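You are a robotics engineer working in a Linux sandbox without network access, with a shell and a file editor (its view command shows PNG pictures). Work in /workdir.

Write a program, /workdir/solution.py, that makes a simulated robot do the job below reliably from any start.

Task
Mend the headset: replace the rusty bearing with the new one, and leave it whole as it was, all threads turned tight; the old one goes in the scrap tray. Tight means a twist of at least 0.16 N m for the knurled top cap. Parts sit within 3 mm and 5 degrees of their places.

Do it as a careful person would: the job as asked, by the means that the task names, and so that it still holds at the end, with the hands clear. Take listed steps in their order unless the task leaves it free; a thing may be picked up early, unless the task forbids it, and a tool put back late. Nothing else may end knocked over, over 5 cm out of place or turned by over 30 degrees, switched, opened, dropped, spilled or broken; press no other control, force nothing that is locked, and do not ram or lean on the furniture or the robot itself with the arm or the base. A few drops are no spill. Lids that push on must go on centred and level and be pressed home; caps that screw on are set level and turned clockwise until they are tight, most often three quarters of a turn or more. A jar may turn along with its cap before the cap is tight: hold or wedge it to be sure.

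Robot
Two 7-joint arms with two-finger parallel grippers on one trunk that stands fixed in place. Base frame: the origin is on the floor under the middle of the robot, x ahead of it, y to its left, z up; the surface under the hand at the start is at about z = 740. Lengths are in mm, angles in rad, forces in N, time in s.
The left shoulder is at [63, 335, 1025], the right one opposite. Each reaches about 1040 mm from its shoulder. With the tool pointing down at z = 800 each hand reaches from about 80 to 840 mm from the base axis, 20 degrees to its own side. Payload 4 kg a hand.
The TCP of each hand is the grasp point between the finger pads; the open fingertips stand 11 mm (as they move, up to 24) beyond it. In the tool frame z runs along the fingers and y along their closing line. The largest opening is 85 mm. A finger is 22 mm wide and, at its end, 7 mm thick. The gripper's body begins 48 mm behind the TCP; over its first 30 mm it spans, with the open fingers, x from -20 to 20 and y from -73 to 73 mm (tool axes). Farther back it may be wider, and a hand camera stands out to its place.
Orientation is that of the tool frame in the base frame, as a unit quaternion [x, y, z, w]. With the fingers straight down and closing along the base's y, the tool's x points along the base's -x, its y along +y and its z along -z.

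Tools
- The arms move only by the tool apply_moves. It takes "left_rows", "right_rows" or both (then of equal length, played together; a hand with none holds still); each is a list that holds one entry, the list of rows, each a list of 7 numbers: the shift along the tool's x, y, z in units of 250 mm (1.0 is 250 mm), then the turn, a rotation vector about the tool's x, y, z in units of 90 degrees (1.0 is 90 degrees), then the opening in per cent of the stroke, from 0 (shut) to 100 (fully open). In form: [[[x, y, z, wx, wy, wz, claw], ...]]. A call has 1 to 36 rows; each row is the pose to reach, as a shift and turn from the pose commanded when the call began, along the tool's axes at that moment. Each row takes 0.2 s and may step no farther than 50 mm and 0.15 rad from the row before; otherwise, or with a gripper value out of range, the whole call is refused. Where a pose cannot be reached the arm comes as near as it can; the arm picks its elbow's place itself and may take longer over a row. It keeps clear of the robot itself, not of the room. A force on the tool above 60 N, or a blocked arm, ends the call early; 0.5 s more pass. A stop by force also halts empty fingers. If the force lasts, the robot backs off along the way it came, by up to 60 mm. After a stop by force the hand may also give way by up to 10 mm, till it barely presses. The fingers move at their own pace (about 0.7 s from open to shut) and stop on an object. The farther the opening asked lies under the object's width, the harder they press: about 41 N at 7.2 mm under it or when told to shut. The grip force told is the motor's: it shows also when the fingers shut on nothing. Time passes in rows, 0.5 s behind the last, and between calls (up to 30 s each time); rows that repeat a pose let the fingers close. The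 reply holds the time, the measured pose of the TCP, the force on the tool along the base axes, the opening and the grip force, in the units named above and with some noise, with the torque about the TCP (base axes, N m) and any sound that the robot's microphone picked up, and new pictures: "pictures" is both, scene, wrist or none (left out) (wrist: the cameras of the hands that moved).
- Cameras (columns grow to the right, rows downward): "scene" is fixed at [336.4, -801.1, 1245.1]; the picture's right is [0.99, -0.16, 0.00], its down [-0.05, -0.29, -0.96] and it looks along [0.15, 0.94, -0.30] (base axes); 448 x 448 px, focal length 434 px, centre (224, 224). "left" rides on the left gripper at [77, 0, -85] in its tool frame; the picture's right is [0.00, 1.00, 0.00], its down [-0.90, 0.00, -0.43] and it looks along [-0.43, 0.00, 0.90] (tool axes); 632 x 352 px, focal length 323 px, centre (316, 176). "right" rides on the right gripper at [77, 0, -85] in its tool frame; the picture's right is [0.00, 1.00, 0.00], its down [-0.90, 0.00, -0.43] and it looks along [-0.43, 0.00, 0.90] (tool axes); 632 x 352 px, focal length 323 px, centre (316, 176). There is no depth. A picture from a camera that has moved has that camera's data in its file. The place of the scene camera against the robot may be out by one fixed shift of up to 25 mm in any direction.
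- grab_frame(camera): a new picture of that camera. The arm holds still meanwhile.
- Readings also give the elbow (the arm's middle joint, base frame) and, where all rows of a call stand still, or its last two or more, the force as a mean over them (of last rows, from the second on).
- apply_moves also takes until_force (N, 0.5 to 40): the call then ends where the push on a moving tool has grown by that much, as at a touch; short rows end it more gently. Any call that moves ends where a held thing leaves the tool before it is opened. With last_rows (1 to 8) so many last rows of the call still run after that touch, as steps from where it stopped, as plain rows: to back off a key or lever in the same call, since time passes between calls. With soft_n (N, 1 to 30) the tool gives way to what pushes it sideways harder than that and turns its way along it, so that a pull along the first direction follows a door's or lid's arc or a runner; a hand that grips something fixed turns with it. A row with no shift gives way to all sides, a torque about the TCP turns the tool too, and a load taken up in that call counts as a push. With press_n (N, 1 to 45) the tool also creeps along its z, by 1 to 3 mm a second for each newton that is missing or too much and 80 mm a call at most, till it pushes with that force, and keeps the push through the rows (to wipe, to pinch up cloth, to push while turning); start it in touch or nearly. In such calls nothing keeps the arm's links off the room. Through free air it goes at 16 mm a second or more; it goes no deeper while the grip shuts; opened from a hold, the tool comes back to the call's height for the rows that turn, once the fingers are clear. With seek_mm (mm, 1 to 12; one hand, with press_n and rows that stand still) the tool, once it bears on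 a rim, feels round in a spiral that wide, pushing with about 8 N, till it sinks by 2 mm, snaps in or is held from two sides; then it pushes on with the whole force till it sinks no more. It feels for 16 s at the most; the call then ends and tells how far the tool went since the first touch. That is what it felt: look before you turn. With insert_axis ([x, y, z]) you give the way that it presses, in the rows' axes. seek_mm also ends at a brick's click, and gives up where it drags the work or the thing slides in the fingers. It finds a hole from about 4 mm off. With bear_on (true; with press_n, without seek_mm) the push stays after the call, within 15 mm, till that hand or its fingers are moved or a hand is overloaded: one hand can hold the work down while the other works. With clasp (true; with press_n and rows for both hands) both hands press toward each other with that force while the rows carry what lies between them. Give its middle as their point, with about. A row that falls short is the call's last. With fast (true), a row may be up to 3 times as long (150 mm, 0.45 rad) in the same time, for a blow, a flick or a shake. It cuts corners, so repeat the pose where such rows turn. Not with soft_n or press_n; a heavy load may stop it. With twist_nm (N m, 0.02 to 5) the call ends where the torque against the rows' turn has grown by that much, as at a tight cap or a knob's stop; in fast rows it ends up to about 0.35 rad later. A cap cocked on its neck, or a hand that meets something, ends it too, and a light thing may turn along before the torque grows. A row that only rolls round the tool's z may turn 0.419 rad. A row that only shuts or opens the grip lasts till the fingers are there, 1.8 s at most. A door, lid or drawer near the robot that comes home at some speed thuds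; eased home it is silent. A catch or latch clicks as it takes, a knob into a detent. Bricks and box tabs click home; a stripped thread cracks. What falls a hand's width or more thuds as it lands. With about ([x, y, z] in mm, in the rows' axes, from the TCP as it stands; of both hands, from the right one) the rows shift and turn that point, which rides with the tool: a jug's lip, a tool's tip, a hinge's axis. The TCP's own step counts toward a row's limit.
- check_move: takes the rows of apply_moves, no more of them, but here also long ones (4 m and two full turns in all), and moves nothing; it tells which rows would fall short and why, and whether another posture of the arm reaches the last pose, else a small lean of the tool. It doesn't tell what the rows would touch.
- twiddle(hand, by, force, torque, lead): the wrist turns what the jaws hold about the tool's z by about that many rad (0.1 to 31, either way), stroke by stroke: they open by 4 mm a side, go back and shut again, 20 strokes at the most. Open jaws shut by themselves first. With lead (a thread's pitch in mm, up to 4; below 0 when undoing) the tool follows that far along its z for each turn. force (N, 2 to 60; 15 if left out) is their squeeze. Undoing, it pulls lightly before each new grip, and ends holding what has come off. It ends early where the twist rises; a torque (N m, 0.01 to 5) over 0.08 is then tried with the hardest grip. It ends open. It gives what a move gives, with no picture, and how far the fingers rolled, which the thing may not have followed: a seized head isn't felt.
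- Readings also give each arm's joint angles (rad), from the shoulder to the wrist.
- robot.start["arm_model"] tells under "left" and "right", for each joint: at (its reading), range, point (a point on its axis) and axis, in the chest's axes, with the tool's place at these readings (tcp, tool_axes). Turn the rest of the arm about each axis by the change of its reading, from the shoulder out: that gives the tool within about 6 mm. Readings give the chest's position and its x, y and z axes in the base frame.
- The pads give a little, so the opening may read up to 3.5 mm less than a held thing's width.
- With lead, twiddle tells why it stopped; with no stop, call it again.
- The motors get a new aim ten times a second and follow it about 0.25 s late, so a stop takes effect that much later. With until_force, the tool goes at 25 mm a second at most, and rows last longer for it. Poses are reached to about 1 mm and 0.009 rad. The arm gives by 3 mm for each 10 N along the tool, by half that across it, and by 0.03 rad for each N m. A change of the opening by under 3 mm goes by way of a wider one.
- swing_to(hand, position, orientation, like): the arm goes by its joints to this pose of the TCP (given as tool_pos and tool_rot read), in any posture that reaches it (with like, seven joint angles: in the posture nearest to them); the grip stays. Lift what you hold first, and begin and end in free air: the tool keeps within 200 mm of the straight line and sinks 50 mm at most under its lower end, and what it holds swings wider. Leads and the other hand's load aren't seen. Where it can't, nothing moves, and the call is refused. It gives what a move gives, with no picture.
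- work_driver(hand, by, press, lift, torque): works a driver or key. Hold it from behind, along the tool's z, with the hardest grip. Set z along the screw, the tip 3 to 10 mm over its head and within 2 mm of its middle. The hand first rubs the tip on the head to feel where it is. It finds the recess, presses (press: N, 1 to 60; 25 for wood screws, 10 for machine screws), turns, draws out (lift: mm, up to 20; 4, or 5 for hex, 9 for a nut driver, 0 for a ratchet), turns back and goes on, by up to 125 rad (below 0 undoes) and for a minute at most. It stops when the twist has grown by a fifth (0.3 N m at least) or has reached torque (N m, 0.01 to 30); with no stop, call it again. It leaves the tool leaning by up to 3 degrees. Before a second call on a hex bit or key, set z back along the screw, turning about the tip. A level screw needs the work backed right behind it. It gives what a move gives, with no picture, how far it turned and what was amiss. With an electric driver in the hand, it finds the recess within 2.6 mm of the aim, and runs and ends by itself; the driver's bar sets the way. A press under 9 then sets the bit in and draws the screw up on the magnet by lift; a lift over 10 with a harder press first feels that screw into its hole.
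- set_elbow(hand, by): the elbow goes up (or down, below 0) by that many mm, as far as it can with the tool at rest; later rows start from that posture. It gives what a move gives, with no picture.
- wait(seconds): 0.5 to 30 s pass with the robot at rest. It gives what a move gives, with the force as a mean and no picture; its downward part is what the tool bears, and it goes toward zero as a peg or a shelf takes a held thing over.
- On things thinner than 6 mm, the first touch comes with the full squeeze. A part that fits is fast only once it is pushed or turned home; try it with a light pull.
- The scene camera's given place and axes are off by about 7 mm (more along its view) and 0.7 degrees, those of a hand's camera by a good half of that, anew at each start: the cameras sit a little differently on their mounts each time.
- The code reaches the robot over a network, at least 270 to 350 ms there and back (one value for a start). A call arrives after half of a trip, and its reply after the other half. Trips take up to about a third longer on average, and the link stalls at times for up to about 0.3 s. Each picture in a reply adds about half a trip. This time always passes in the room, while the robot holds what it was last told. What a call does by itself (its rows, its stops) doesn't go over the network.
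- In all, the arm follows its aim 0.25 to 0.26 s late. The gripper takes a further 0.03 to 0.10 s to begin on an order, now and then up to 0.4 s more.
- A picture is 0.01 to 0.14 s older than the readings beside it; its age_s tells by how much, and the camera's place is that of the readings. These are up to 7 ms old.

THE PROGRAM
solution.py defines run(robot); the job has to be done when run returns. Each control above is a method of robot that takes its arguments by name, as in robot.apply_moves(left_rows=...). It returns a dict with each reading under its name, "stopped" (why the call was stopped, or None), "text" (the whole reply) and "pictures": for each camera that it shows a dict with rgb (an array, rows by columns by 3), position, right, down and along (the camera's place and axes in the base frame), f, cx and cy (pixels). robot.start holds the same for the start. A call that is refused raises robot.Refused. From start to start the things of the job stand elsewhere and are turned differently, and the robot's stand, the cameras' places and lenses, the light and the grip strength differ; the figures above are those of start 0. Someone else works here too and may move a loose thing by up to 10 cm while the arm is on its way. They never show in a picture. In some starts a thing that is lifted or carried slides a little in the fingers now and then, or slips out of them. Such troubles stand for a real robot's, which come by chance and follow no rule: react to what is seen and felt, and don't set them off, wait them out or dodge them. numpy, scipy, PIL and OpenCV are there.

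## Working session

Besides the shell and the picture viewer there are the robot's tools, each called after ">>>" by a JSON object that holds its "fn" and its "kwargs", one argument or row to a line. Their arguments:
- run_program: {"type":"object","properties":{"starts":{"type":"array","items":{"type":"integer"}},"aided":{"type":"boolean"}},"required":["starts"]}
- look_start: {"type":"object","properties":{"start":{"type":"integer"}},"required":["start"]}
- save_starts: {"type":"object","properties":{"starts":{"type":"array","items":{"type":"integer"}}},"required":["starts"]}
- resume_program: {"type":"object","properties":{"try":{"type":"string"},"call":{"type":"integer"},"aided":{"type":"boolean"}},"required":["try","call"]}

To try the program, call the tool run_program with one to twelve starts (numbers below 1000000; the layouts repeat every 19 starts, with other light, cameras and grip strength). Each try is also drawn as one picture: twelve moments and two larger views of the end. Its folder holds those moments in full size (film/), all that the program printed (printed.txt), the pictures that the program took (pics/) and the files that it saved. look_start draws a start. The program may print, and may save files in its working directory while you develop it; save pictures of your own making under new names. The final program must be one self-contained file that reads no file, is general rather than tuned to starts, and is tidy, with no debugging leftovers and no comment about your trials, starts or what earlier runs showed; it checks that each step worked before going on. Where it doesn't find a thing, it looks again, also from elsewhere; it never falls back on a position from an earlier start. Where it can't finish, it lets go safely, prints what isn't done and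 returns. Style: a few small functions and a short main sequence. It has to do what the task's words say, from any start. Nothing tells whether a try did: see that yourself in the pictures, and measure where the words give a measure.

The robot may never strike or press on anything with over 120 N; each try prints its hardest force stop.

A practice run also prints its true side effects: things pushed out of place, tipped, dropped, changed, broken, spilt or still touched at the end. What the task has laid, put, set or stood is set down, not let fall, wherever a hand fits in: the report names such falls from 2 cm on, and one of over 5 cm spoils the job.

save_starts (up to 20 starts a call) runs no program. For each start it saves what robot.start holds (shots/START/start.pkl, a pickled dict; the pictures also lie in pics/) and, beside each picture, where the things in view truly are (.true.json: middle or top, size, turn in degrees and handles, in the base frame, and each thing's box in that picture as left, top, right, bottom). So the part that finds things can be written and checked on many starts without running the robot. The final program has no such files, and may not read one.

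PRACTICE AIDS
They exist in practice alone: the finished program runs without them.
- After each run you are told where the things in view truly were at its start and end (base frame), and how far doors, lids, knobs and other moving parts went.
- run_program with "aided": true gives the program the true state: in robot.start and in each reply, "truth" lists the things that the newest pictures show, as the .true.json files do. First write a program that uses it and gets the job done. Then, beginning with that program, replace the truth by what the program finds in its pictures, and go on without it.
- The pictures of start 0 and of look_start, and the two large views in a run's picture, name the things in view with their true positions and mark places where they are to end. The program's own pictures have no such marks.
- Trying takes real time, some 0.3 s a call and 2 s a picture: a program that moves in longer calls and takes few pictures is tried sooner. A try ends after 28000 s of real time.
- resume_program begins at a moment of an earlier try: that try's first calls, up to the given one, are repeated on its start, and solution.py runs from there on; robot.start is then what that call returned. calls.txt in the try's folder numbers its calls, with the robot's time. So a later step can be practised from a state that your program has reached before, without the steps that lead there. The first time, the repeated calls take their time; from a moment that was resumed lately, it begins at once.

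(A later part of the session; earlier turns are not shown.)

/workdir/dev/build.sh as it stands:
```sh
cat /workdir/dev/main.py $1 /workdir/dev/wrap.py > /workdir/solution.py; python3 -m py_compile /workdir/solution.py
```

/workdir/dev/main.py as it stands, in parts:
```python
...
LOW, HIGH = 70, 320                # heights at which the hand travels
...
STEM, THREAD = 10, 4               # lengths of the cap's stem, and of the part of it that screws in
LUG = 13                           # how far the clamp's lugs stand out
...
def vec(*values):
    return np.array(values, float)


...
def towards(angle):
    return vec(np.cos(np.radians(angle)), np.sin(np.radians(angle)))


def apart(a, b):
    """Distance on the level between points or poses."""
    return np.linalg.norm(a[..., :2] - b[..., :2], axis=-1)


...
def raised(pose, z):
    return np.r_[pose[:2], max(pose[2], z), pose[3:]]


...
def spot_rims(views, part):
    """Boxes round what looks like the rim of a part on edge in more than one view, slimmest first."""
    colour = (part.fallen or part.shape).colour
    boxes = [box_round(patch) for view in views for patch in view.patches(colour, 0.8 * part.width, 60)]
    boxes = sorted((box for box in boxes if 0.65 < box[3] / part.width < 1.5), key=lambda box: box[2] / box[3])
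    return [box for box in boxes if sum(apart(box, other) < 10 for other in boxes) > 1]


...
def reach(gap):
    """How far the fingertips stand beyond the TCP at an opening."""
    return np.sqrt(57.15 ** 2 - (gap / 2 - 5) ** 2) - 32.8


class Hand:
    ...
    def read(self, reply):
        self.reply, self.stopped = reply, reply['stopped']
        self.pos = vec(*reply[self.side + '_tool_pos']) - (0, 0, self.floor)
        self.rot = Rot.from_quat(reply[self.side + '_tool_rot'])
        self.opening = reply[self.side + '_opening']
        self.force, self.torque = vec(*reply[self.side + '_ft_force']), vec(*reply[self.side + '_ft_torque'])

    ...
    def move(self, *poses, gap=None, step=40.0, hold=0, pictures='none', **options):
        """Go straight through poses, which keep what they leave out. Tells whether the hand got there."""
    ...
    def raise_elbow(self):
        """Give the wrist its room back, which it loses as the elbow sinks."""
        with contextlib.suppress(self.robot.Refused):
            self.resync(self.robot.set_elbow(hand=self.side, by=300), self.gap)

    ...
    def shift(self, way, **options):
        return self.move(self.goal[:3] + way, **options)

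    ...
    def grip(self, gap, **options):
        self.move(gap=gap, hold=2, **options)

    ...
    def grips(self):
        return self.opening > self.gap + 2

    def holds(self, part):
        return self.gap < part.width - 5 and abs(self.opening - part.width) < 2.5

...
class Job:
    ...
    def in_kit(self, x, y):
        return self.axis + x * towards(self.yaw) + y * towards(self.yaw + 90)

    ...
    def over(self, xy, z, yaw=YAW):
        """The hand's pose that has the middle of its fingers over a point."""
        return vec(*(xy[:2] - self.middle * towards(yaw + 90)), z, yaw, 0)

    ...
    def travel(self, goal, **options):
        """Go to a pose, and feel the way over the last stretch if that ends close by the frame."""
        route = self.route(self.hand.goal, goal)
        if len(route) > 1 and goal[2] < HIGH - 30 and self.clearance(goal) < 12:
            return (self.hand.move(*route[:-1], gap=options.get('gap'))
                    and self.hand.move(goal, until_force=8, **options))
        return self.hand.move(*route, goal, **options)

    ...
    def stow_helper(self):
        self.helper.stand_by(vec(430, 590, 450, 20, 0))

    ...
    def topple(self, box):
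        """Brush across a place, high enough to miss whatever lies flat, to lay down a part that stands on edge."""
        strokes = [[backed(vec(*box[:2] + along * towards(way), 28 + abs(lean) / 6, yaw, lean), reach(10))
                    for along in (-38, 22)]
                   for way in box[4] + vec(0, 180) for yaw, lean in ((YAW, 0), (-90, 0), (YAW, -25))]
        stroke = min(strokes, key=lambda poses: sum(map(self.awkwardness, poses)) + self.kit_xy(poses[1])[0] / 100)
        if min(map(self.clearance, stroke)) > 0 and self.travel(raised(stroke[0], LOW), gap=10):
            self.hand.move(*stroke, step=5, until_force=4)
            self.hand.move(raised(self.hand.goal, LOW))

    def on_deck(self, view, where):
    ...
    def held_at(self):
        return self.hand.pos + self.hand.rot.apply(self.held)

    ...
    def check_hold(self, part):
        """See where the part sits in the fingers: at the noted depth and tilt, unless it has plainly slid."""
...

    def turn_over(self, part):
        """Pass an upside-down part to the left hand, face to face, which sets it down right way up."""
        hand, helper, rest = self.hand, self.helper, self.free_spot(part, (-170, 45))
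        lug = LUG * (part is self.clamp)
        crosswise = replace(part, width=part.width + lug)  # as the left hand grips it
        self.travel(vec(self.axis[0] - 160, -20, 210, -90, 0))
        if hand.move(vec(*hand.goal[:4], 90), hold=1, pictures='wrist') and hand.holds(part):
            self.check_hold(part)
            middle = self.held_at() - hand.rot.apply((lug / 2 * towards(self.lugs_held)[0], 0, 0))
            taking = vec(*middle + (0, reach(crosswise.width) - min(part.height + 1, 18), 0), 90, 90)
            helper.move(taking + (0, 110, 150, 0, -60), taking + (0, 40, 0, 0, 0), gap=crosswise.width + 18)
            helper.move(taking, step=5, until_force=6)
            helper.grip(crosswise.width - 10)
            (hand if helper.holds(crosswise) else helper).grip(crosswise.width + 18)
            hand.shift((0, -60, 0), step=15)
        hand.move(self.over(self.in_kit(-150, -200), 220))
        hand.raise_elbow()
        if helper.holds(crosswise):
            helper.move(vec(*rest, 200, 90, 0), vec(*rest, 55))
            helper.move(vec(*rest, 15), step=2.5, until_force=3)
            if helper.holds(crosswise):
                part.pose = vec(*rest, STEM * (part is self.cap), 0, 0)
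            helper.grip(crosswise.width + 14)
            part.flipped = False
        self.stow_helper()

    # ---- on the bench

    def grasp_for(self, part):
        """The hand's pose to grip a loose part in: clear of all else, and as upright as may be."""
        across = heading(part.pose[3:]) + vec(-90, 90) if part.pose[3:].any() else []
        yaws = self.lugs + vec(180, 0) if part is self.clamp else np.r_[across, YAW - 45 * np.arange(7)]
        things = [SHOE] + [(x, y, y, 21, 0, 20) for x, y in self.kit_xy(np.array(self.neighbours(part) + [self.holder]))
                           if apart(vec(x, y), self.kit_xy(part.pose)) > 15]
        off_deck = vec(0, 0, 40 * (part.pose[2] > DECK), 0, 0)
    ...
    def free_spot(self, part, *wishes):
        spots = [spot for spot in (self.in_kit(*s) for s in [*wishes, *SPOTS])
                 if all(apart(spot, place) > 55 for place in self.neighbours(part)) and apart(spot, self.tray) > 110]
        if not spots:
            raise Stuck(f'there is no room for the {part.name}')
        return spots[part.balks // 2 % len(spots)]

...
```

```bash
cd /workdir; cat > /tmp/ed9.py <<'EOF'
p='/workdir/dev/main.py'; s=open(p).read()
def rep(a,b):
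    global s
    assert s.count(a)==1,(s.count(a),a)
    s=s.replace(a,b)
i=s.index("    def turn_over(self, part):"); j=s.index("    # ---- on the bench")
s=s[:i]+'''    def hand_over(self, part):
        """Pass the held part to the left hand, face to face. The right hand keeps it if the left gets no good grip."""
        hand, helper, lug = self.hand, self.helper, LUG * (part is self.clamp)
        crosswise = replace(part, width=part.width + lug)
        middle = self.held_at() - hand.rot.apply((lug / 2 * towards(self.lugs_held)[0], 0, 0))
        taking = vec(*middle + (0, reach(crosswise.width) - min(part.height + 1, 18), 0), 90, 90)
        helper.move(taking + (0, 110, 150, 0, -60), taking + (0, 40, 0, 0, 0), gap=crosswise.width + 18)
        helper.move(taking, step=5, until_force=6)
        helper.grip(crosswise.width - 10)
        (hand if helper.holds(crosswise) else helper).grip(crosswise.width + 18)
        hand.shift((0, -60, 0), step=15)

    def turn_over(self, part):
        """Have the left hand take an upside-down part and set it down right way up."""
        hand, helper, rest = self.hand, self.helper, self.free_spot(part, (-170, 45))
        self.travel(vec(self.axis[0] - 160, -20, 210, -90, 0))
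        if hand.move(vec(*hand.goal[:4], 90), hold=1, pictures='wrist') and hand.holds(part):
            self.check_hold(part)
            self.hand_over(part)
        hand.move(self.over(self.in_kit(-150, -200), 220))
        hand.raise_elbow()
        helper.move(vec(*rest, 200, 90, 0))
        if helper.grips() and helper.move(vec(*rest, 55)):
            helper.move(vec(*rest, 15), step=2.5, until_force=3)
        if helper.grips():
            part.pose, part.flipped = vec(*rest, STEM * (part is self.cap), 0, 0), False
            helper.grip(helper.opening + 14)
        self.stow_helper()

'''+s[j:]
rep('''    boxes = sorted((box for box in boxes if 0.65 < box[3] / part.width < 1.5), key=lambda box: box[2] / box[3])
    return [box for box in boxes if sum(apart(box, other) < 10 for other in boxes) > 1]
''','''    boxes = [box for box in boxes if box[2] > 0.9 * part.height and 0.65 < box[3] / part.width < 1.5]
    twice = [box for box in boxes if sum(apart(box, other) < 10 for other in boxes) > 1]
    return sorted(twice, key=lambda box: box[2] / box[3])
''')
rep("self.travel(raised(stroke[0], LOW), gap=10)","self.travel(raised(stroke[0], 100), gap=10)")
rep('''            self.hand.move(raised(self.hand.goal, LOW))
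''','''            self.hand.move(raised(self.hand.goal, 100))
''')
open(p,'w').write(s)
EOF
python3 /tmp/ed9.py; awk 'length>120' dev/main.py; diff dev/v9.py dev/main.py | grep -c '^[<>]'; wc -l dev/main.py; sed -n '/# ---- finding a loose part/,/# ---- in the hand/p' dev/main.py
```

```text
228
1169 dev/main.py
    # ---- finding a loose part

    def neighbours(self, part):
        """Places of the other things that are known to lie about."""
        return [p.pose[:2] for p in self.parts if p.pose is not None and p is not part]

    def note_pose(self, part, view, pose):
        part.pose = pose
        if part is self.clamp:
            self.lugs = lug_heading(view, pose)

    def confirm(self, part, view):
        """Tells whether the part lies as it is thought to, and corrects its place."""
        pose, score = detect(view, part.shape, part.pose[2:], near(part.pose, 6))
        if score > part.shape.least:
            self.note_pose(part, view, pose)
        return score > part.shape.least

    def close_look(self, part):
        return self.confirm(part, self.look_from(backed(self.grasp_for(part), 50), gap=part.width + 14))

    def locate(self, part):
        """See how a loose part lies, looking round for it if need be. Tells whether it was found."""
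        if part.pose is not None:
            if (not part.missed and self.close_look(part)) or self.examine(part, part.pose):
                return True
        views = []
        for x, y, *pose in LOOKOUTS:
            view, wrong = self.look_from(vec(*self.in_kit(x, y), *pose), gap=85), []
            views.append(view)
            for _ in range(2):
                guess = self.guess(part, view, wrong)
                if guess is None:
                    break
                if self.examine(part, guess):
                    return True
                wrong.append(guess)
        part.searches += 1
        if part.searches == 3:
            raise Stuck(f'the {part.name} is not to be seen')
        taken = self.neighbours(part) + [self.holder]
        for box in spot_rims(views, part):
            if self.vacant(box, taken, 20):
                self.topple(box)
                taken.append(box)
        return False

    def vacant(self, poses, taken, berth):
        """Which poses are on the mat or close by it, and clear of the fork and of places that are taken."""
        inside = np.all((self.kit_xy(poses) > GROUND[0]) & (self.kit_xy(poses) < GROUND[1]), -1)
        return np.all([inside] + [apart(poses, place) > berth for place in taken + [self.axis]], 0)

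    def topple(self, box):
        """Brush across a place, high enough to miss whatever lies flat, to lay down a part that stands on edge."""
        strokes = [[backed(vec(*box[:2] + along * towards(way), 28 + abs(lean) / 6, yaw, lean), reach(10))
                    for along in (-38, 22)]
                   for way in box[4] + vec(0, 180) for yaw, lean in ((YAW, 0), (-90, 0), (YAW, -25))]
        stroke = min(strokes, key=lambda poses: sum(map(self.awkwardness, poses)) + self.kit_xy(poses[1])[0] / 100)
        if min(map(self.clearance, stroke)) > 0 and self.travel(raised(stroke[0], 100), gap=10):
            self.hand.move(*stroke, step=5, until_force=4)
            self.hand.move(raised(self.hand.goal, 100))

    def on_deck(self, view, where):
        """Poses within a region in which a part lies flat on the deck."""
        def strip(y):
            rest = (DECK + y * np.tan(np.radians(DECK_TILT)), *DECK_TILT * towards(self.yaw))
            poses = places(view, rest, where)
            return poses[np.all(abs(self.kit_xy(poses) - (0, y)) < (45, 15), 1)]
        return np.concatenate([strip(y) for y in range(185, 560, 30)])

    def guess(self, part, view, wrong):
        """The likeliest place of a part in a picture taken from afar."""
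        def where(poses, berth=18):
            return self.vacant(poses, self.neighbours(part) + wrong, berth) & (apart(poses, view.origin) < 400)
        shape = part.fallen or part.shape
        pose, score = max(detect(view, shape, (0, 0, 0), where), best_fit([view], shape, self.on_deck(view, where)),
                          key=score_of)
        if score < shape.least:
            tilted = best_fit([view], shape, leaning(view, shape, [33], where))
            pose, score = tilted if tilted[1] > shape.least else (pose, score)
        return pose if score > 0.7 * shape.least and where(pose, 8) else None

    def vantage(self, part, place):
        """Two poses side by side from which the camera has a free view of a place, from a new side if it can."""
        def pair(yaw, back):
            middle = place[:2] - back * towards(yaw)
            return [self.over(middle + side * towards(yaw + 90), 100, yaw) for side in (-50, 50)]

        def cost(poses):
            below_camera = [pose - (*50 * towards(pose[3]), 40, 0, 0) for pose in poses]
            stale = sum(apart(place, old) < 30 and abs(wrap(poses[0][3] - old[2])) < 70 for old in part.sought)
            return sum(map(self.awkwardness, poses + below_camera)) + apart(poses[0], place) / 100 + 15 * stale
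        pairs = [pair(yaw, back) for yaw in YAW - 45 * np.arange(7) for back in (0, 45, 80)]
        return min((poses for poses in pairs if min(map(self.clearance, poses)) > -5), key=cost, default=None)

    def examine(self, part, guess):
        """Look closely at a place, from two sides if on the bench. Tells whether the part is there, and notes how."""
        if guess[2] > DECK:
            part.pose, part.flipped = guess, part is self.cap
            part.pose = part.pose if self.close_look(part) else None
            return part.pose is not None
        vantage = self.vantage(part, guess)
        if vantage is None:
            return False
        views = [self.look_from(pose, gap=85) for pose in vantage]

        def where(poses, radius=25):
            others = [place for place in self.neighbours(part) if apart(place, guess) > 4]
            return np.all([apart(poses, guess) < radius] + [apart(poses, place) > 8 for place in others], 0)
        shape, is_cap = part.fallen or part.shape, part is self.cap
        pose, score = triangulate(views, shape, where)
        stem = np.mean([edge_score(view, CAP_STEM, pose[None], 1.0) for view in views]) if is_cap and score else 0
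        if score + stem / 2 < shape.least or not where(pose, 50):
            part.pose = None
            part.sought.append(np.r_[guess[:2], vantage[0][3]])
            return False
        part.flipped = stem > CAP_STEM.least or (is_cap and pose[2] < STEM - 3 and not pose[3:].any())
        self.note_pose(part, views[-1], pose)
        if part is self.clamp and self.close_look(part):
            part.flipped = bolt_side(self.hand.view(), part.pose, self.lugs) < -0.25
        return True

    # ---- in the hand
```

```bash
cd /workdir; sh dev/build.sh; cp dev/main.py dev/v11.py; rm -f dev/set46.pkl; df -h /workdir | tail -1
```

```text
/dev/vda        252G  8.8G   73G  11% /
```

>>> {"fn": "run_program", "kwargs": {
  "starts": [159,160,161,162,163,164,165,166,168,169,170,171]
}}

```text
start 159: the program ran to its end; ended at 879 s after 275 calls; force stops 0; side effects: none; picture: runs/051_start159/film.png
truly, at the start (base frame, mm): new bearing middle [466.0, -220.0, 765.0], turned -90.0 degrees; black dust cover middle [651.0, -90.0, 982.0], turned -90.0 degrees; gold steerer spacer middle [651.0, -90.0, 993.0], turned -90.0 degrees; orange steerer spacer middle [651.0, -90.0, 1003.0], turned -90.0 degrees; teal collar clamp middle [651.0, -83.0, 1019.0], turned -90.0 degrees; knurled top cap middle [651.0, -90.0, 1031.0], turned -90.0 degrees; rusty bearing middle [651.0, -90.0, 972.0], turned -90.0 degrees; scrap tray top [481.0, 250.0, 756.0], turned 90.0 degrees; purple scooter frame middle [651.0, 213.0, 890.0], turned -90.0 degrees
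truly, at the end (base frame, mm): new bearing middle [651.0, -89.0, 972.0], turned -88.0 degrees; black dust cover middle [651.0, -89.0, 982.0], turned -87.0 degrees; gold steerer spacer middle [651.0, -90.0, 993.0], turned -88.0 degrees; orange steerer spacer middle [651.0, -90.0, 1003.0], turned -88.0 degrees; teal collar clamp middle [651.0, -83.0, 1019.0], turned -90.0 degrees; knurled top cap middle [651.0, -90.0, 1031.0], turned -89.0 degrees; rusty bearing middle [472.0, 237.0, 759.0], turned -90.0 degrees; scrap tray top [481.0, 250.0, 756.0], turned 90.0 degrees; purple scooter frame middle [651.0, 213.0, 890.0], turned -90.0 degrees
t 878.5 retries: examine(new bearing)=True

start 160: the program ran to its end; ended at 963 s after 328 calls; force stops 0; side effects: none; picture: runs/051_start160/film.png
truly, at the start (base frame, mm): new bearing middle [316.0, -170.0, 765.0], turned -90.0 degrees; black dust cover middle [501.0, -40.0, 982.0], turned -90.0 degrees; gold steerer spacer middle [501.0, -40.0, 993.0], turned -90.0 degrees; orange steerer spacer middle [501.0, -40.0, 1003.0], turned -90.0 degrees; teal collar clamp middle [501.0, -33.0, 1019.0], turned -90.0 degrees; knurled top cap middle [501.0, -40.0, 1031.0], turned -90.0 degrees; rusty bearing middle [501.0, -40.0, 972.0], turned -90.0 degrees; scrap tray top [331.0, 300.0, 756.0], turned 90.0 degrees; purple scooter frame middle [501.0, 263.0, 890.0], turned -90.0 degrees; headset kit board middle [416.0, 130.0, 800.0], turned -90.0 degrees; scrap tray middle [331.0, 300.0, 764.0], turned -90.0 degrees
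truly, at the end (base frame, mm): new bearing middle [501.0, -40.0, 972.0], turned -88.0 degrees; black dust cover middle [501.0, -40.0, 982.0], turned -88.0 degrees; gold steerer spacer middle [501.0, -40.0, 993.0], turned -88.0 degrees; orange steerer spacer middle [501.0, -40.0, 1003.0], turned -89.0 degrees; teal collar clamp middle [501.0, -33.0, 1019.0], turned -90.0 degrees; knurled top cap middle [501.0, -40.0, 1031.0], turned -34.0 degrees; rusty bearing middle [327.0, 286.0, 759.0], turned -91.0 degrees; scrap tray top [331.0, 300.0, 756.0], turned 90.0 degrees; purple scooter frame middle [501.0, 263.0, 890.0], turned -90.0 degrees
t 962.8 retries: examine(new bearing)=True square(1.8)

start 161: the program ran to its end; ended at 889 s after 295 calls; force stops 0; side effects: none; picture: runs/051_start161/film.png
truly, at the start (base frame, mm): new bearing middle [316.0, -170.0, 765.0], turned -90.0 degrees; black dust cover middle [501.0, -39.0, 982.0], turned -90.0 degrees; gold steerer spacer middle [501.0, -39.0, 993.0], turned -90.0 degrees; orange steerer spacer middle [501.0, -39.0, 1003.0], turned -90.0 degrees; teal collar clamp middle [501.0, -33.0, 1019.0], turned -90.0 degrees; knurled top cap middle [501.0, -39.0, 1031.0], turned -90.0 degrees; rusty bearing middle [501.0, -39.0, 972.0], turned -90.0 degrees; scrap tray top [331.0, 300.0, 756.0], turned 90.0 degrees; purple scooter frame middle [501.0, 263.0, 890.0], turned -90.0 degrees; headset kit board middle [416.0, 130.0, 800.0], turned -90.0 degrees; scrap tray middle [331.0, 300.0, 764.0], turned -90.0 degrees
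truly, at the end (base frame, mm): new bearing middle [501.0, -39.0, 972.0], turned -88.0 degrees; black dust cover middle [501.0, -39.0, 982.0], turned -89.0 degrees; gold steerer spacer middle [501.0, -39.0, 993.0], turned -87.0 degrees; orange steerer spacer middle [501.0, -40.0, 1003.0], turned -89.0 degrees; teal collar clamp middle [501.0, -34.0, 1019.0], turned -91.0 degrees; knurled top cap middle [501.0, -39.0, 1031.0], turned -101.0 degrees; rusty bearing middle [325.0, 284.0, 759.0], turned -90.0 degrees; scrap tray top [331.0, 300.0, 756.0], turned 90.0 degrees; purple scooter frame middle [501.0, 263.0, 890.0], turned -90.0 degrees
t 888.8 retries: examine(new bearing)=True

start 162: the program ran to its end; ended at 955 s after 337 calls; force stops 0; side effects: none; picture: runs/051_start162/film.png
truly, at the start (base frame, mm): new bearing middle [316.0, -120.0, 765.0], turned -90.0 degrees; black dust cover middle [501.0, 11.0, 982.0], turned -90.0 degrees; gold steerer spacer middle [501.0, 11.0, 993.0], turned -90.0 degrees; orange steerer spacer middle [501.0, 11.0, 1003.0], turned -90.0 degrees; teal collar clamp middle [501.0, 17.0, 1019.0], turned -90.0 degrees; knurled top cap middle [501.0, 11.0, 1031.0], turned -90.0 degrees; rusty bearing middle [501.0, 11.0, 972.0], turned -90.0 degrees; scrap tray top [331.0, 350.0, 756.0], turned 90.0 degrees; purple scooter frame middle [501.0, 313.0, 890.0], turned -90.0 degrees; headset kit board middle [416.0, 180.0, 800.0], turned -90.0 degrees
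truly, at the end (base frame, mm): new bearing middle [501.0, 10.0, 972.0], turned -87.0 degrees; black dust cover middle [502.0, 11.0, 982.0], turned -88.0 degrees; gold steerer spacer middle [501.0, 11.0, 993.0], turned -88.0 degrees; orange steerer spacer middle [501.0, 11.0, 1003.0], turned -88.0 degrees; teal collar clamp middle [501.0, 17.0, 1019.0], turned -89.0 degrees; knurled top cap middle [501.0, 11.0, 1031.0], turned -89.0 degrees; rusty bearing middle [327.0, 336.0, 759.0], turned -90.0 degrees; scrap tray top [331.0, 350.0, 756.0], turned 90.0 degrees; purple scooter frame middle [501.0, 313.0, 890.0], turned -90.0 degrees
t 954.6 retries: examine(new bearing)=True pick_up(new bearing)@445 examine(new bearing)=True square(1.5)

start 163: the program ran to its end; ended at 888 s after 286 calls; force stops 0; side effects: none; picture: runs/051_start163/film.png
truly, at the start (base frame, mm): new bearing middle [316.0, -170.0, 765.0], turned -90.0 degrees; black dust cover middle [501.0, -40.0, 982.0], turned -90.0 degrees; gold steerer spacer middle [501.0, -40.0, 993.0], turned -90.0 degrees; orange steerer spacer middle [501.0, -40.0, 1003.0], turned -90.0 degrees; teal collar clamp middle [501.0, -33.0, 1019.0], turned -90.0 degrees; knurled top cap middle [501.0, -40.0, 1031.0], turned -90.0 degrees; rusty bearing middle [501.0, -40.0, 972.0], turned -90.0 degrees; scrap tray top [331.0, 300.0, 756.0], turned 90.0 degrees; purple scooter frame middle [501.0, 263.0, 890.0], turned -90.0 degrees; headset kit board middle [416.0, 130.0, 800.0], turned -90.0 degrees; scrap tray middle [331.0, 300.0, 764.0], turned -90.0 degrees
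truly, at the end (base frame, mm): new bearing middle [501.0, -39.0, 972.0], turned -88.0 degrees; black dust cover middle [501.0, -40.0, 982.0], turned -87.0 degrees; gold steerer spacer middle [501.0, -40.0, 993.0], turned -80.0 degrees; orange steerer spacer middle [502.0, -40.0, 1003.0], turned -88.0 degrees; teal collar clamp middle [501.0, -33.0, 1019.0], turned -91.0 degrees; knurled top cap middle [501.0, -40.0, 1031.0], turned -88.0 degrees; rusty bearing middle [327.0, 286.0, 759.0], turned -89.0 degrees; scrap tray top [331.0, 300.0, 756.0], turned 90.0 degrees; purple scooter frame middle [501.0, 263.0, 890.0], turned -90.0 degrees
t 888.3 retries: examine(new bearing)=True

start 164: the program ran to its end; ended at 1008 s after 329 calls; force stops 0; side effects: none; picture: runs/051_start164/film.png
truly, at the start (base frame, mm): new bearing middle [466.0, -220.0, 765.0], turned -90.0 degrees; black dust cover middle [651.0, -90.0, 982.0], turned -90.0 degrees; gold steerer spacer middle [651.0, -90.0, 993.0], turned -90.0 degrees; orange steerer spacer middle [651.0, -90.0, 1003.0], turned -90.0 degrees; teal collar clamp middle [651.0, -83.0, 1019.0], turned -90.0 degrees; knurled top cap middle [651.0, -90.0, 1031.0], turned -90.0 degrees; rusty bearing middle [651.0, -90.0, 972.0], turned -90.0 degrees; scrap tray top [481.0, 250.0, 756.0], turned 90.0 degrees; purple scooter frame middle [651.0, 213.0, 890.0], turned -90.0 degrees
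truly, at the end (base frame, mm): new bearing middle [651.0, -90.0, 972.0], turned -88.0 degrees; black dust cover middle [651.0, -90.0, 982.0], turned -89.0 degrees; gold steerer spacer middle [651.0, -90.0, 993.0], turned -79.0 degrees; orange steerer spacer middle [651.0, -90.0, 1003.0], turned -87.0 degrees; teal collar clamp middle [651.0, -83.0, 1019.0], turned -92.0 degrees; knurled top cap middle [651.0, -90.0, 1031.0], turned -94.0 degrees; rusty bearing middle [471.0, 236.0, 759.0], turned 64.0 degrees; scrap tray top [481.0, 250.0, 756.0], turned 90.0 degrees; purple scooter frame middle [651.0, 213.0, 890.0], turned -90.0 degrees
t 1007.6 retries: examine(new bearing)=True scrap(rusty bearing)@424 examine(rusty bearing)=True put_on(compression ring)@530 examine(compression ring)=True put_on(clamp)@738 examine(clamp)=True

start 165: the program ran to its end; ended at 905 s after 304 calls; force stops 0; side effects: none; picture: runs/051_start165/film.png
truly, at the start (base frame, mm): new bearing middle [416.0, -220.0, 765.0], turned -90.0 degrees; black dust cover middle [601.0, -90.0, 982.0], turned -90.0 degrees; gold steerer spacer middle [601.0, -90.0, 993.0], turned -90.0 degrees; orange steerer spacer middle [601.0, -90.0, 1003.0], turned -90.0 degrees; teal collar clamp middle [601.0, -83.0, 1019.0], turned -90.0 degrees; knurled top cap middle [601.0, -90.0, 1031.0], turned -90.0 degrees; rusty bearing middle [601.0, -90.0, 972.0], turned -90.0 degrees; scrap tray top [431.0, 250.0, 756.0], turned 90.0 degrees; purple scooter frame middle [601.0, 213.0, 890.0], turned -90.0 degrees; scrap tray middle [431.0, 250.0, 764.0], turned -90.0 degrees
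truly, at the end (base frame, mm): new bearing middle [601.0, -89.0, 972.0], turned -89.0 degrees; black dust cover middle [601.0, -90.0, 982.0], turned -87.0 degrees; gold steerer spacer middle [601.0, -90.0, 993.0], turned -89.0 degrees; orange steerer spacer middle [601.0, -90.0, 1003.0], turned -88.0 degrees; teal collar clamp middle [601.0, -84.0, 1019.0], turned -89.0 degrees; knurled top cap middle [601.0, -90.0, 1031.0], turned -88.0 degrees; rusty bearing middle [422.0, 236.0, 759.0], turned -89.0 degrees; scrap tray top [431.0, 250.0, 756.0], turned 90.0 degrees; purple scooter frame middle [601.0, 213.0, 890.0], turned -90.0 degrees
t 905.0 retries: examine(new bearing)=True square(1.6)

start 166: the program ran to its end; ended at 883 s after 291 calls; force stops 0; side effects: none; picture: runs/051_start166/film.png
truly, at the start (base frame, mm): new bearing middle [416.0, -170.0, 765.0], turned -90.0 degrees; black dust cover middle [601.0, -40.0, 982.0], turned -90.0 degrees; gold steerer spacer middle [601.0, -40.0, 993.0], turned -90.0 degrees; orange steerer spacer middle [601.0, -40.0, 1003.0], turned -90.0 degrees; teal collar clamp middle [601.0, -33.0, 1019.0], turned -90.0 degrees; knurled top cap middle [601.0, -40.0, 1031.0], turned -90.0 degrees; rusty bearing middle [601.0, -40.0, 972.0], turned -90.0 degrees; scrap tray top [431.0, 300.0, 756.0], turned 90.0 degrees; purple scooter frame middle [601.0, 263.0, 890.0], turned -90.0 degrees; scrap tray middle [431.0, 300.0, 764.0], turned -90.0 degrees; headset kit board middle [516.0, 130.0, 800.0], turned -90.0 degrees
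truly, at the end (base frame, mm): new bearing middle [601.0, -40.0, 972.0], turned -87.0 degrees; black dust cover middle [601.0, -39.0, 982.0], turned -87.0 degrees; gold steerer spacer middle [601.0, -39.0, 993.0], turned -87.0 degrees; orange steerer spacer middle [601.0, -39.0, 1003.0], turned -87.0 degrees; teal collar clamp middle [601.0, -33.0, 1019.0], turned -90.0 degrees; knurled top cap middle [601.0, -40.0, 1031.0], turned -91.0 degrees; rusty bearing middle [425.0, 286.0, 759.0], turned -90.0 degrees; scrap tray top [431.0, 300.0, 756.0], turned 90.0 degrees; purple scooter frame middle [601.0, 263.0, 890.0], turned -90.0 degrees
t 883.3 retries: examine(new bearing)=True square(1.7)

start 168: the program ran to its end; ended at 913 s after 303 calls; force stops 0; side effects: none; picture: runs/051_start168/film.png
truly, at the start (base frame, mm): new bearing middle [316.0, -120.0, 765.0], turned -90.0 degrees; black dust cover middle [501.0, 10.0, 982.0], turned -90.0 degrees; gold steerer spacer middle [501.0, 10.0, 993.0], turned -90.0 degrees; orange steerer spacer middle [501.0, 10.0, 1003.0], turned -90.0 degrees; teal collar clamp middle [501.0, 17.0, 1019.0], turned -90.0 degrees; knurled top cap middle [501.0, 10.0, 1031.0], turned -90.0 degrees; rusty bearing middle [501.0, 10.0, 972.0], turned -90.0 degrees; scrap tray top [331.0, 350.0, 756.0], turned 90.0 degrees; purple scooter frame middle [501.0, 313.0, 890.0], turned -90.0 degrees; scrap tray middle [331.0, 350.0, 764.0], turned -90.0 degrees; headset kit board middle [416.0, 180.0, 800.0], turned -90.0 degrees
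truly, at the end (base frame, mm): new bearing middle [501.0, 10.0, 972.0], turned -89.0 degrees; black dust cover middle [501.0, 11.0, 982.0], turned -89.0 degrees; gold steerer spacer middle [501.0, 10.0, 993.0], turned -80.0 degrees; orange steerer spacer middle [501.0, 11.0, 1003.0], turned -90.0 degrees; teal collar clamp middle [501.0, 17.0, 1019.0], turned -92.0 degrees; knurled top cap middle [501.0, 10.0, 1031.0], turned -102.0 degrees; rusty bearing middle [326.0, 335.0, 759.0], turned -90.0 degrees; scrap tray top [331.0, 350.0, 756.0], turned 90.0 degrees; purple scooter frame middle [501.0, 313.0, 890.0], turned -90.0 degrees
t 912.6 retries: examine(new bearing)=True

start 169: the program ran to its end; ended at 867 s after 266 calls; force stops 0; side effects: none; picture: runs/051_start169/film.png
truly, at the start (base frame, mm): new bearing middle [466.0, -220.0, 765.0], turned -90.0 degrees; black dust cover middle [651.0, -90.0, 982.0], turned -90.0 degrees; gold steerer spacer middle [651.0, -90.0, 993.0], turned -90.0 degrees; orange steerer spacer middle [651.0, -90.0, 1003.0], turned -90.0 degrees; teal collar clamp middle [651.0, -83.0, 1019.0], turned -90.0 degrees; knurled top cap middle [651.0, -90.0, 1031.0], turned -90.0 degrees; rusty bearing middle [651.0, -90.0, 972.0], turned -90.0 degrees; scrap tray top [481.0, 250.0, 756.0], turned 90.0 degrees; purple scooter frame middle [651.0, 213.0, 890.0], turned -90.0 degrees
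truly, at the end (base frame, mm): new bearing middle [651.0, -90.0, 972.0], turned -88.0 degrees; black dust cover middle [651.0, -89.0, 982.0], turned -90.0 degrees; gold steerer spacer middle [651.0, -90.0, 993.0], turned -89.0 degrees; orange steerer spacer middle [651.0, -90.0, 1003.0], turned -89.0 degrees; teal collar clamp middle [651.0, -83.0, 1019.0], turned -90.0 degrees; knurled top cap middle [651.0, -90.0, 1031.0], turned -90.0 degrees; rusty bearing middle [473.0, 237.0, 759.0], turned -89.0 degrees; scrap tray top [481.0, 250.0, 756.0], turned 90.0 degrees; purple scooter frame middle [651.0, 213.0, 890.0], turned -90.0 degrees
t 866.4 retries: examine(new bearing)=True

start 170: the program ran to its end; ended at 852 s after 262 calls; force stops 0; side effects: none; picture: runs/051_start170/film.png
truly, at the start (base frame, mm): new bearing middle [416.0, -220.0, 765.0], turned -90.0 degrees; black dust cover middle [601.0, -89.0, 982.0], turned -90.0 degrees; gold steerer spacer middle [601.0, -89.0, 993.0], turned -90.0 degrees; orange steerer spacer middle [601.0, -89.0, 1003.0], turned -90.0 degrees; teal collar clamp middle [601.0, -83.0, 1019.0], turned -90.0 degrees; knurled top cap middle [601.0, -89.0, 1031.0], turned -90.0 degrees; rusty bearing middle [601.0, -89.0, 972.0], turned -90.0 degrees; scrap tray top [431.0, 250.0, 756.0], turned 90.0 degrees; purple scooter frame middle [601.0, 213.0, 890.0], turned -90.0 degrees; scrap tray middle [431.0, 250.0, 764.0], turned -90.0 degrees
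truly, at the end (base frame, mm): new bearing middle [601.0, -89.0, 972.0], turned -88.0 degrees; black dust cover middle [601.0, -89.0, 982.0], turned -89.0 degrees; gold steerer spacer middle [601.0, -89.0, 993.0], turned -90.0 degrees; orange steerer spacer middle [601.0, -89.0, 1003.0], turned -88.0 degrees; teal collar clamp middle [601.0, -83.0, 1019.0], turned -91.0 degrees; knurled top cap middle [601.0, -89.0, 1031.0], turned -89.0 degrees; rusty bearing middle [423.0, 235.0, 759.0], turned -89.0 degrees; scrap tray top [431.0, 250.0, 756.0], turned 90.0 degrees; purple scooter frame middle [601.0, 213.0, 890.0], turned -90.0 degrees
t 851.8 retries: examine(new bearing)=True

start 171: the program ran to its end; ended at 885 s after 281 calls; force stops 0; side effects: none; picture: runs/051_start171/film.png
truly, at the start (base frame, mm): new bearing middle [416.0, -220.0, 765.0], turned -90.0 degrees; black dust cover middle [601.0, -90.0, 982.0], turned -90.0 degrees; gold steerer spacer middle [601.0, -90.0, 993.0], turned -90.0 degrees; orange steerer spacer middle [601.0, -90.0, 1003.0], turned -90.0 degrees; teal collar clamp middle [601.0, -83.0, 1019.0], turned -90.0 degrees; knurled top cap middle [601.0, -90.0, 1031.0], turned -90.0 degrees; rusty bearing middle [601.0, -90.0, 972.0], turned -90.0 degrees; scrap tray top [431.0, 250.0, 756.0], turned 90.0 degrees; purple scooter frame middle [601.0, 213.0, 890.0], turned -90.0 degrees; scrap tray middle [431.0, 250.0, 764.0], turned -90.0 degrees
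truly, at the end (base frame, mm): new bearing middle [601.0, -90.0, 972.0], turned -88.0 degrees; black dust cover middle [601.0, -90.0, 982.0], turned -90.0 degrees; gold steerer spacer middle [601.0, -90.0, 993.0], turned -89.0 degrees; orange steerer spacer middle [601.0, -90.0, 1003.0], turned -79.0 degrees; teal collar clamp middle [601.0, -83.0, 1019.0], turned -89.0 degrees; knurled top cap middle [601.0, -90.0, 1031.0], turned -109.0 degrees; rusty bearing middle [423.0, 237.0, 759.0], turned -90.0 degrees; scrap tray top [431.0, 250.0, 756.0], turned 90.0 degrees; purple scooter frame middle [601.0, 213.0, 890.0], turned -90.0 degrees
t 884.6 retries: examine(new bearing)=True
```

```bash
cd /workdir && ls dev runs | tail -60 && wc -l dev/main.py solution.py && cmp dev/main.py dev/v11.py && echo same
```

```text
047_start200
047_start201
047_start202
047_start203
047_start204
047_start206
047_start207
047_start208
047_start209
047_start210
047_start214
047_start224
048_start209
048_start210
048_start212
048_start213
048_start215
048_start216
048_start217
048_start218
048_start220
048_start222
048_start223
048_start225
049_start226
049_start227
049_start228
049_start230
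049_start231
049_start232
049_start234
049_start235
049_start236
049_start237
049_start238
049_start239
050_start241
050_start242
050_start243
050_start244
050_start245
050_start246
050_start247
050_start248
050_start249
050_start250
050_start252
050_start253
051_start159
051_start160
051_start161
051_start162
051_start163
051_start164
051_start165
051_start166
051_start168
051_start169
051_start170
051_start171
  1169 dev/main.py
  1244 solution.py
  2413 total
same
```

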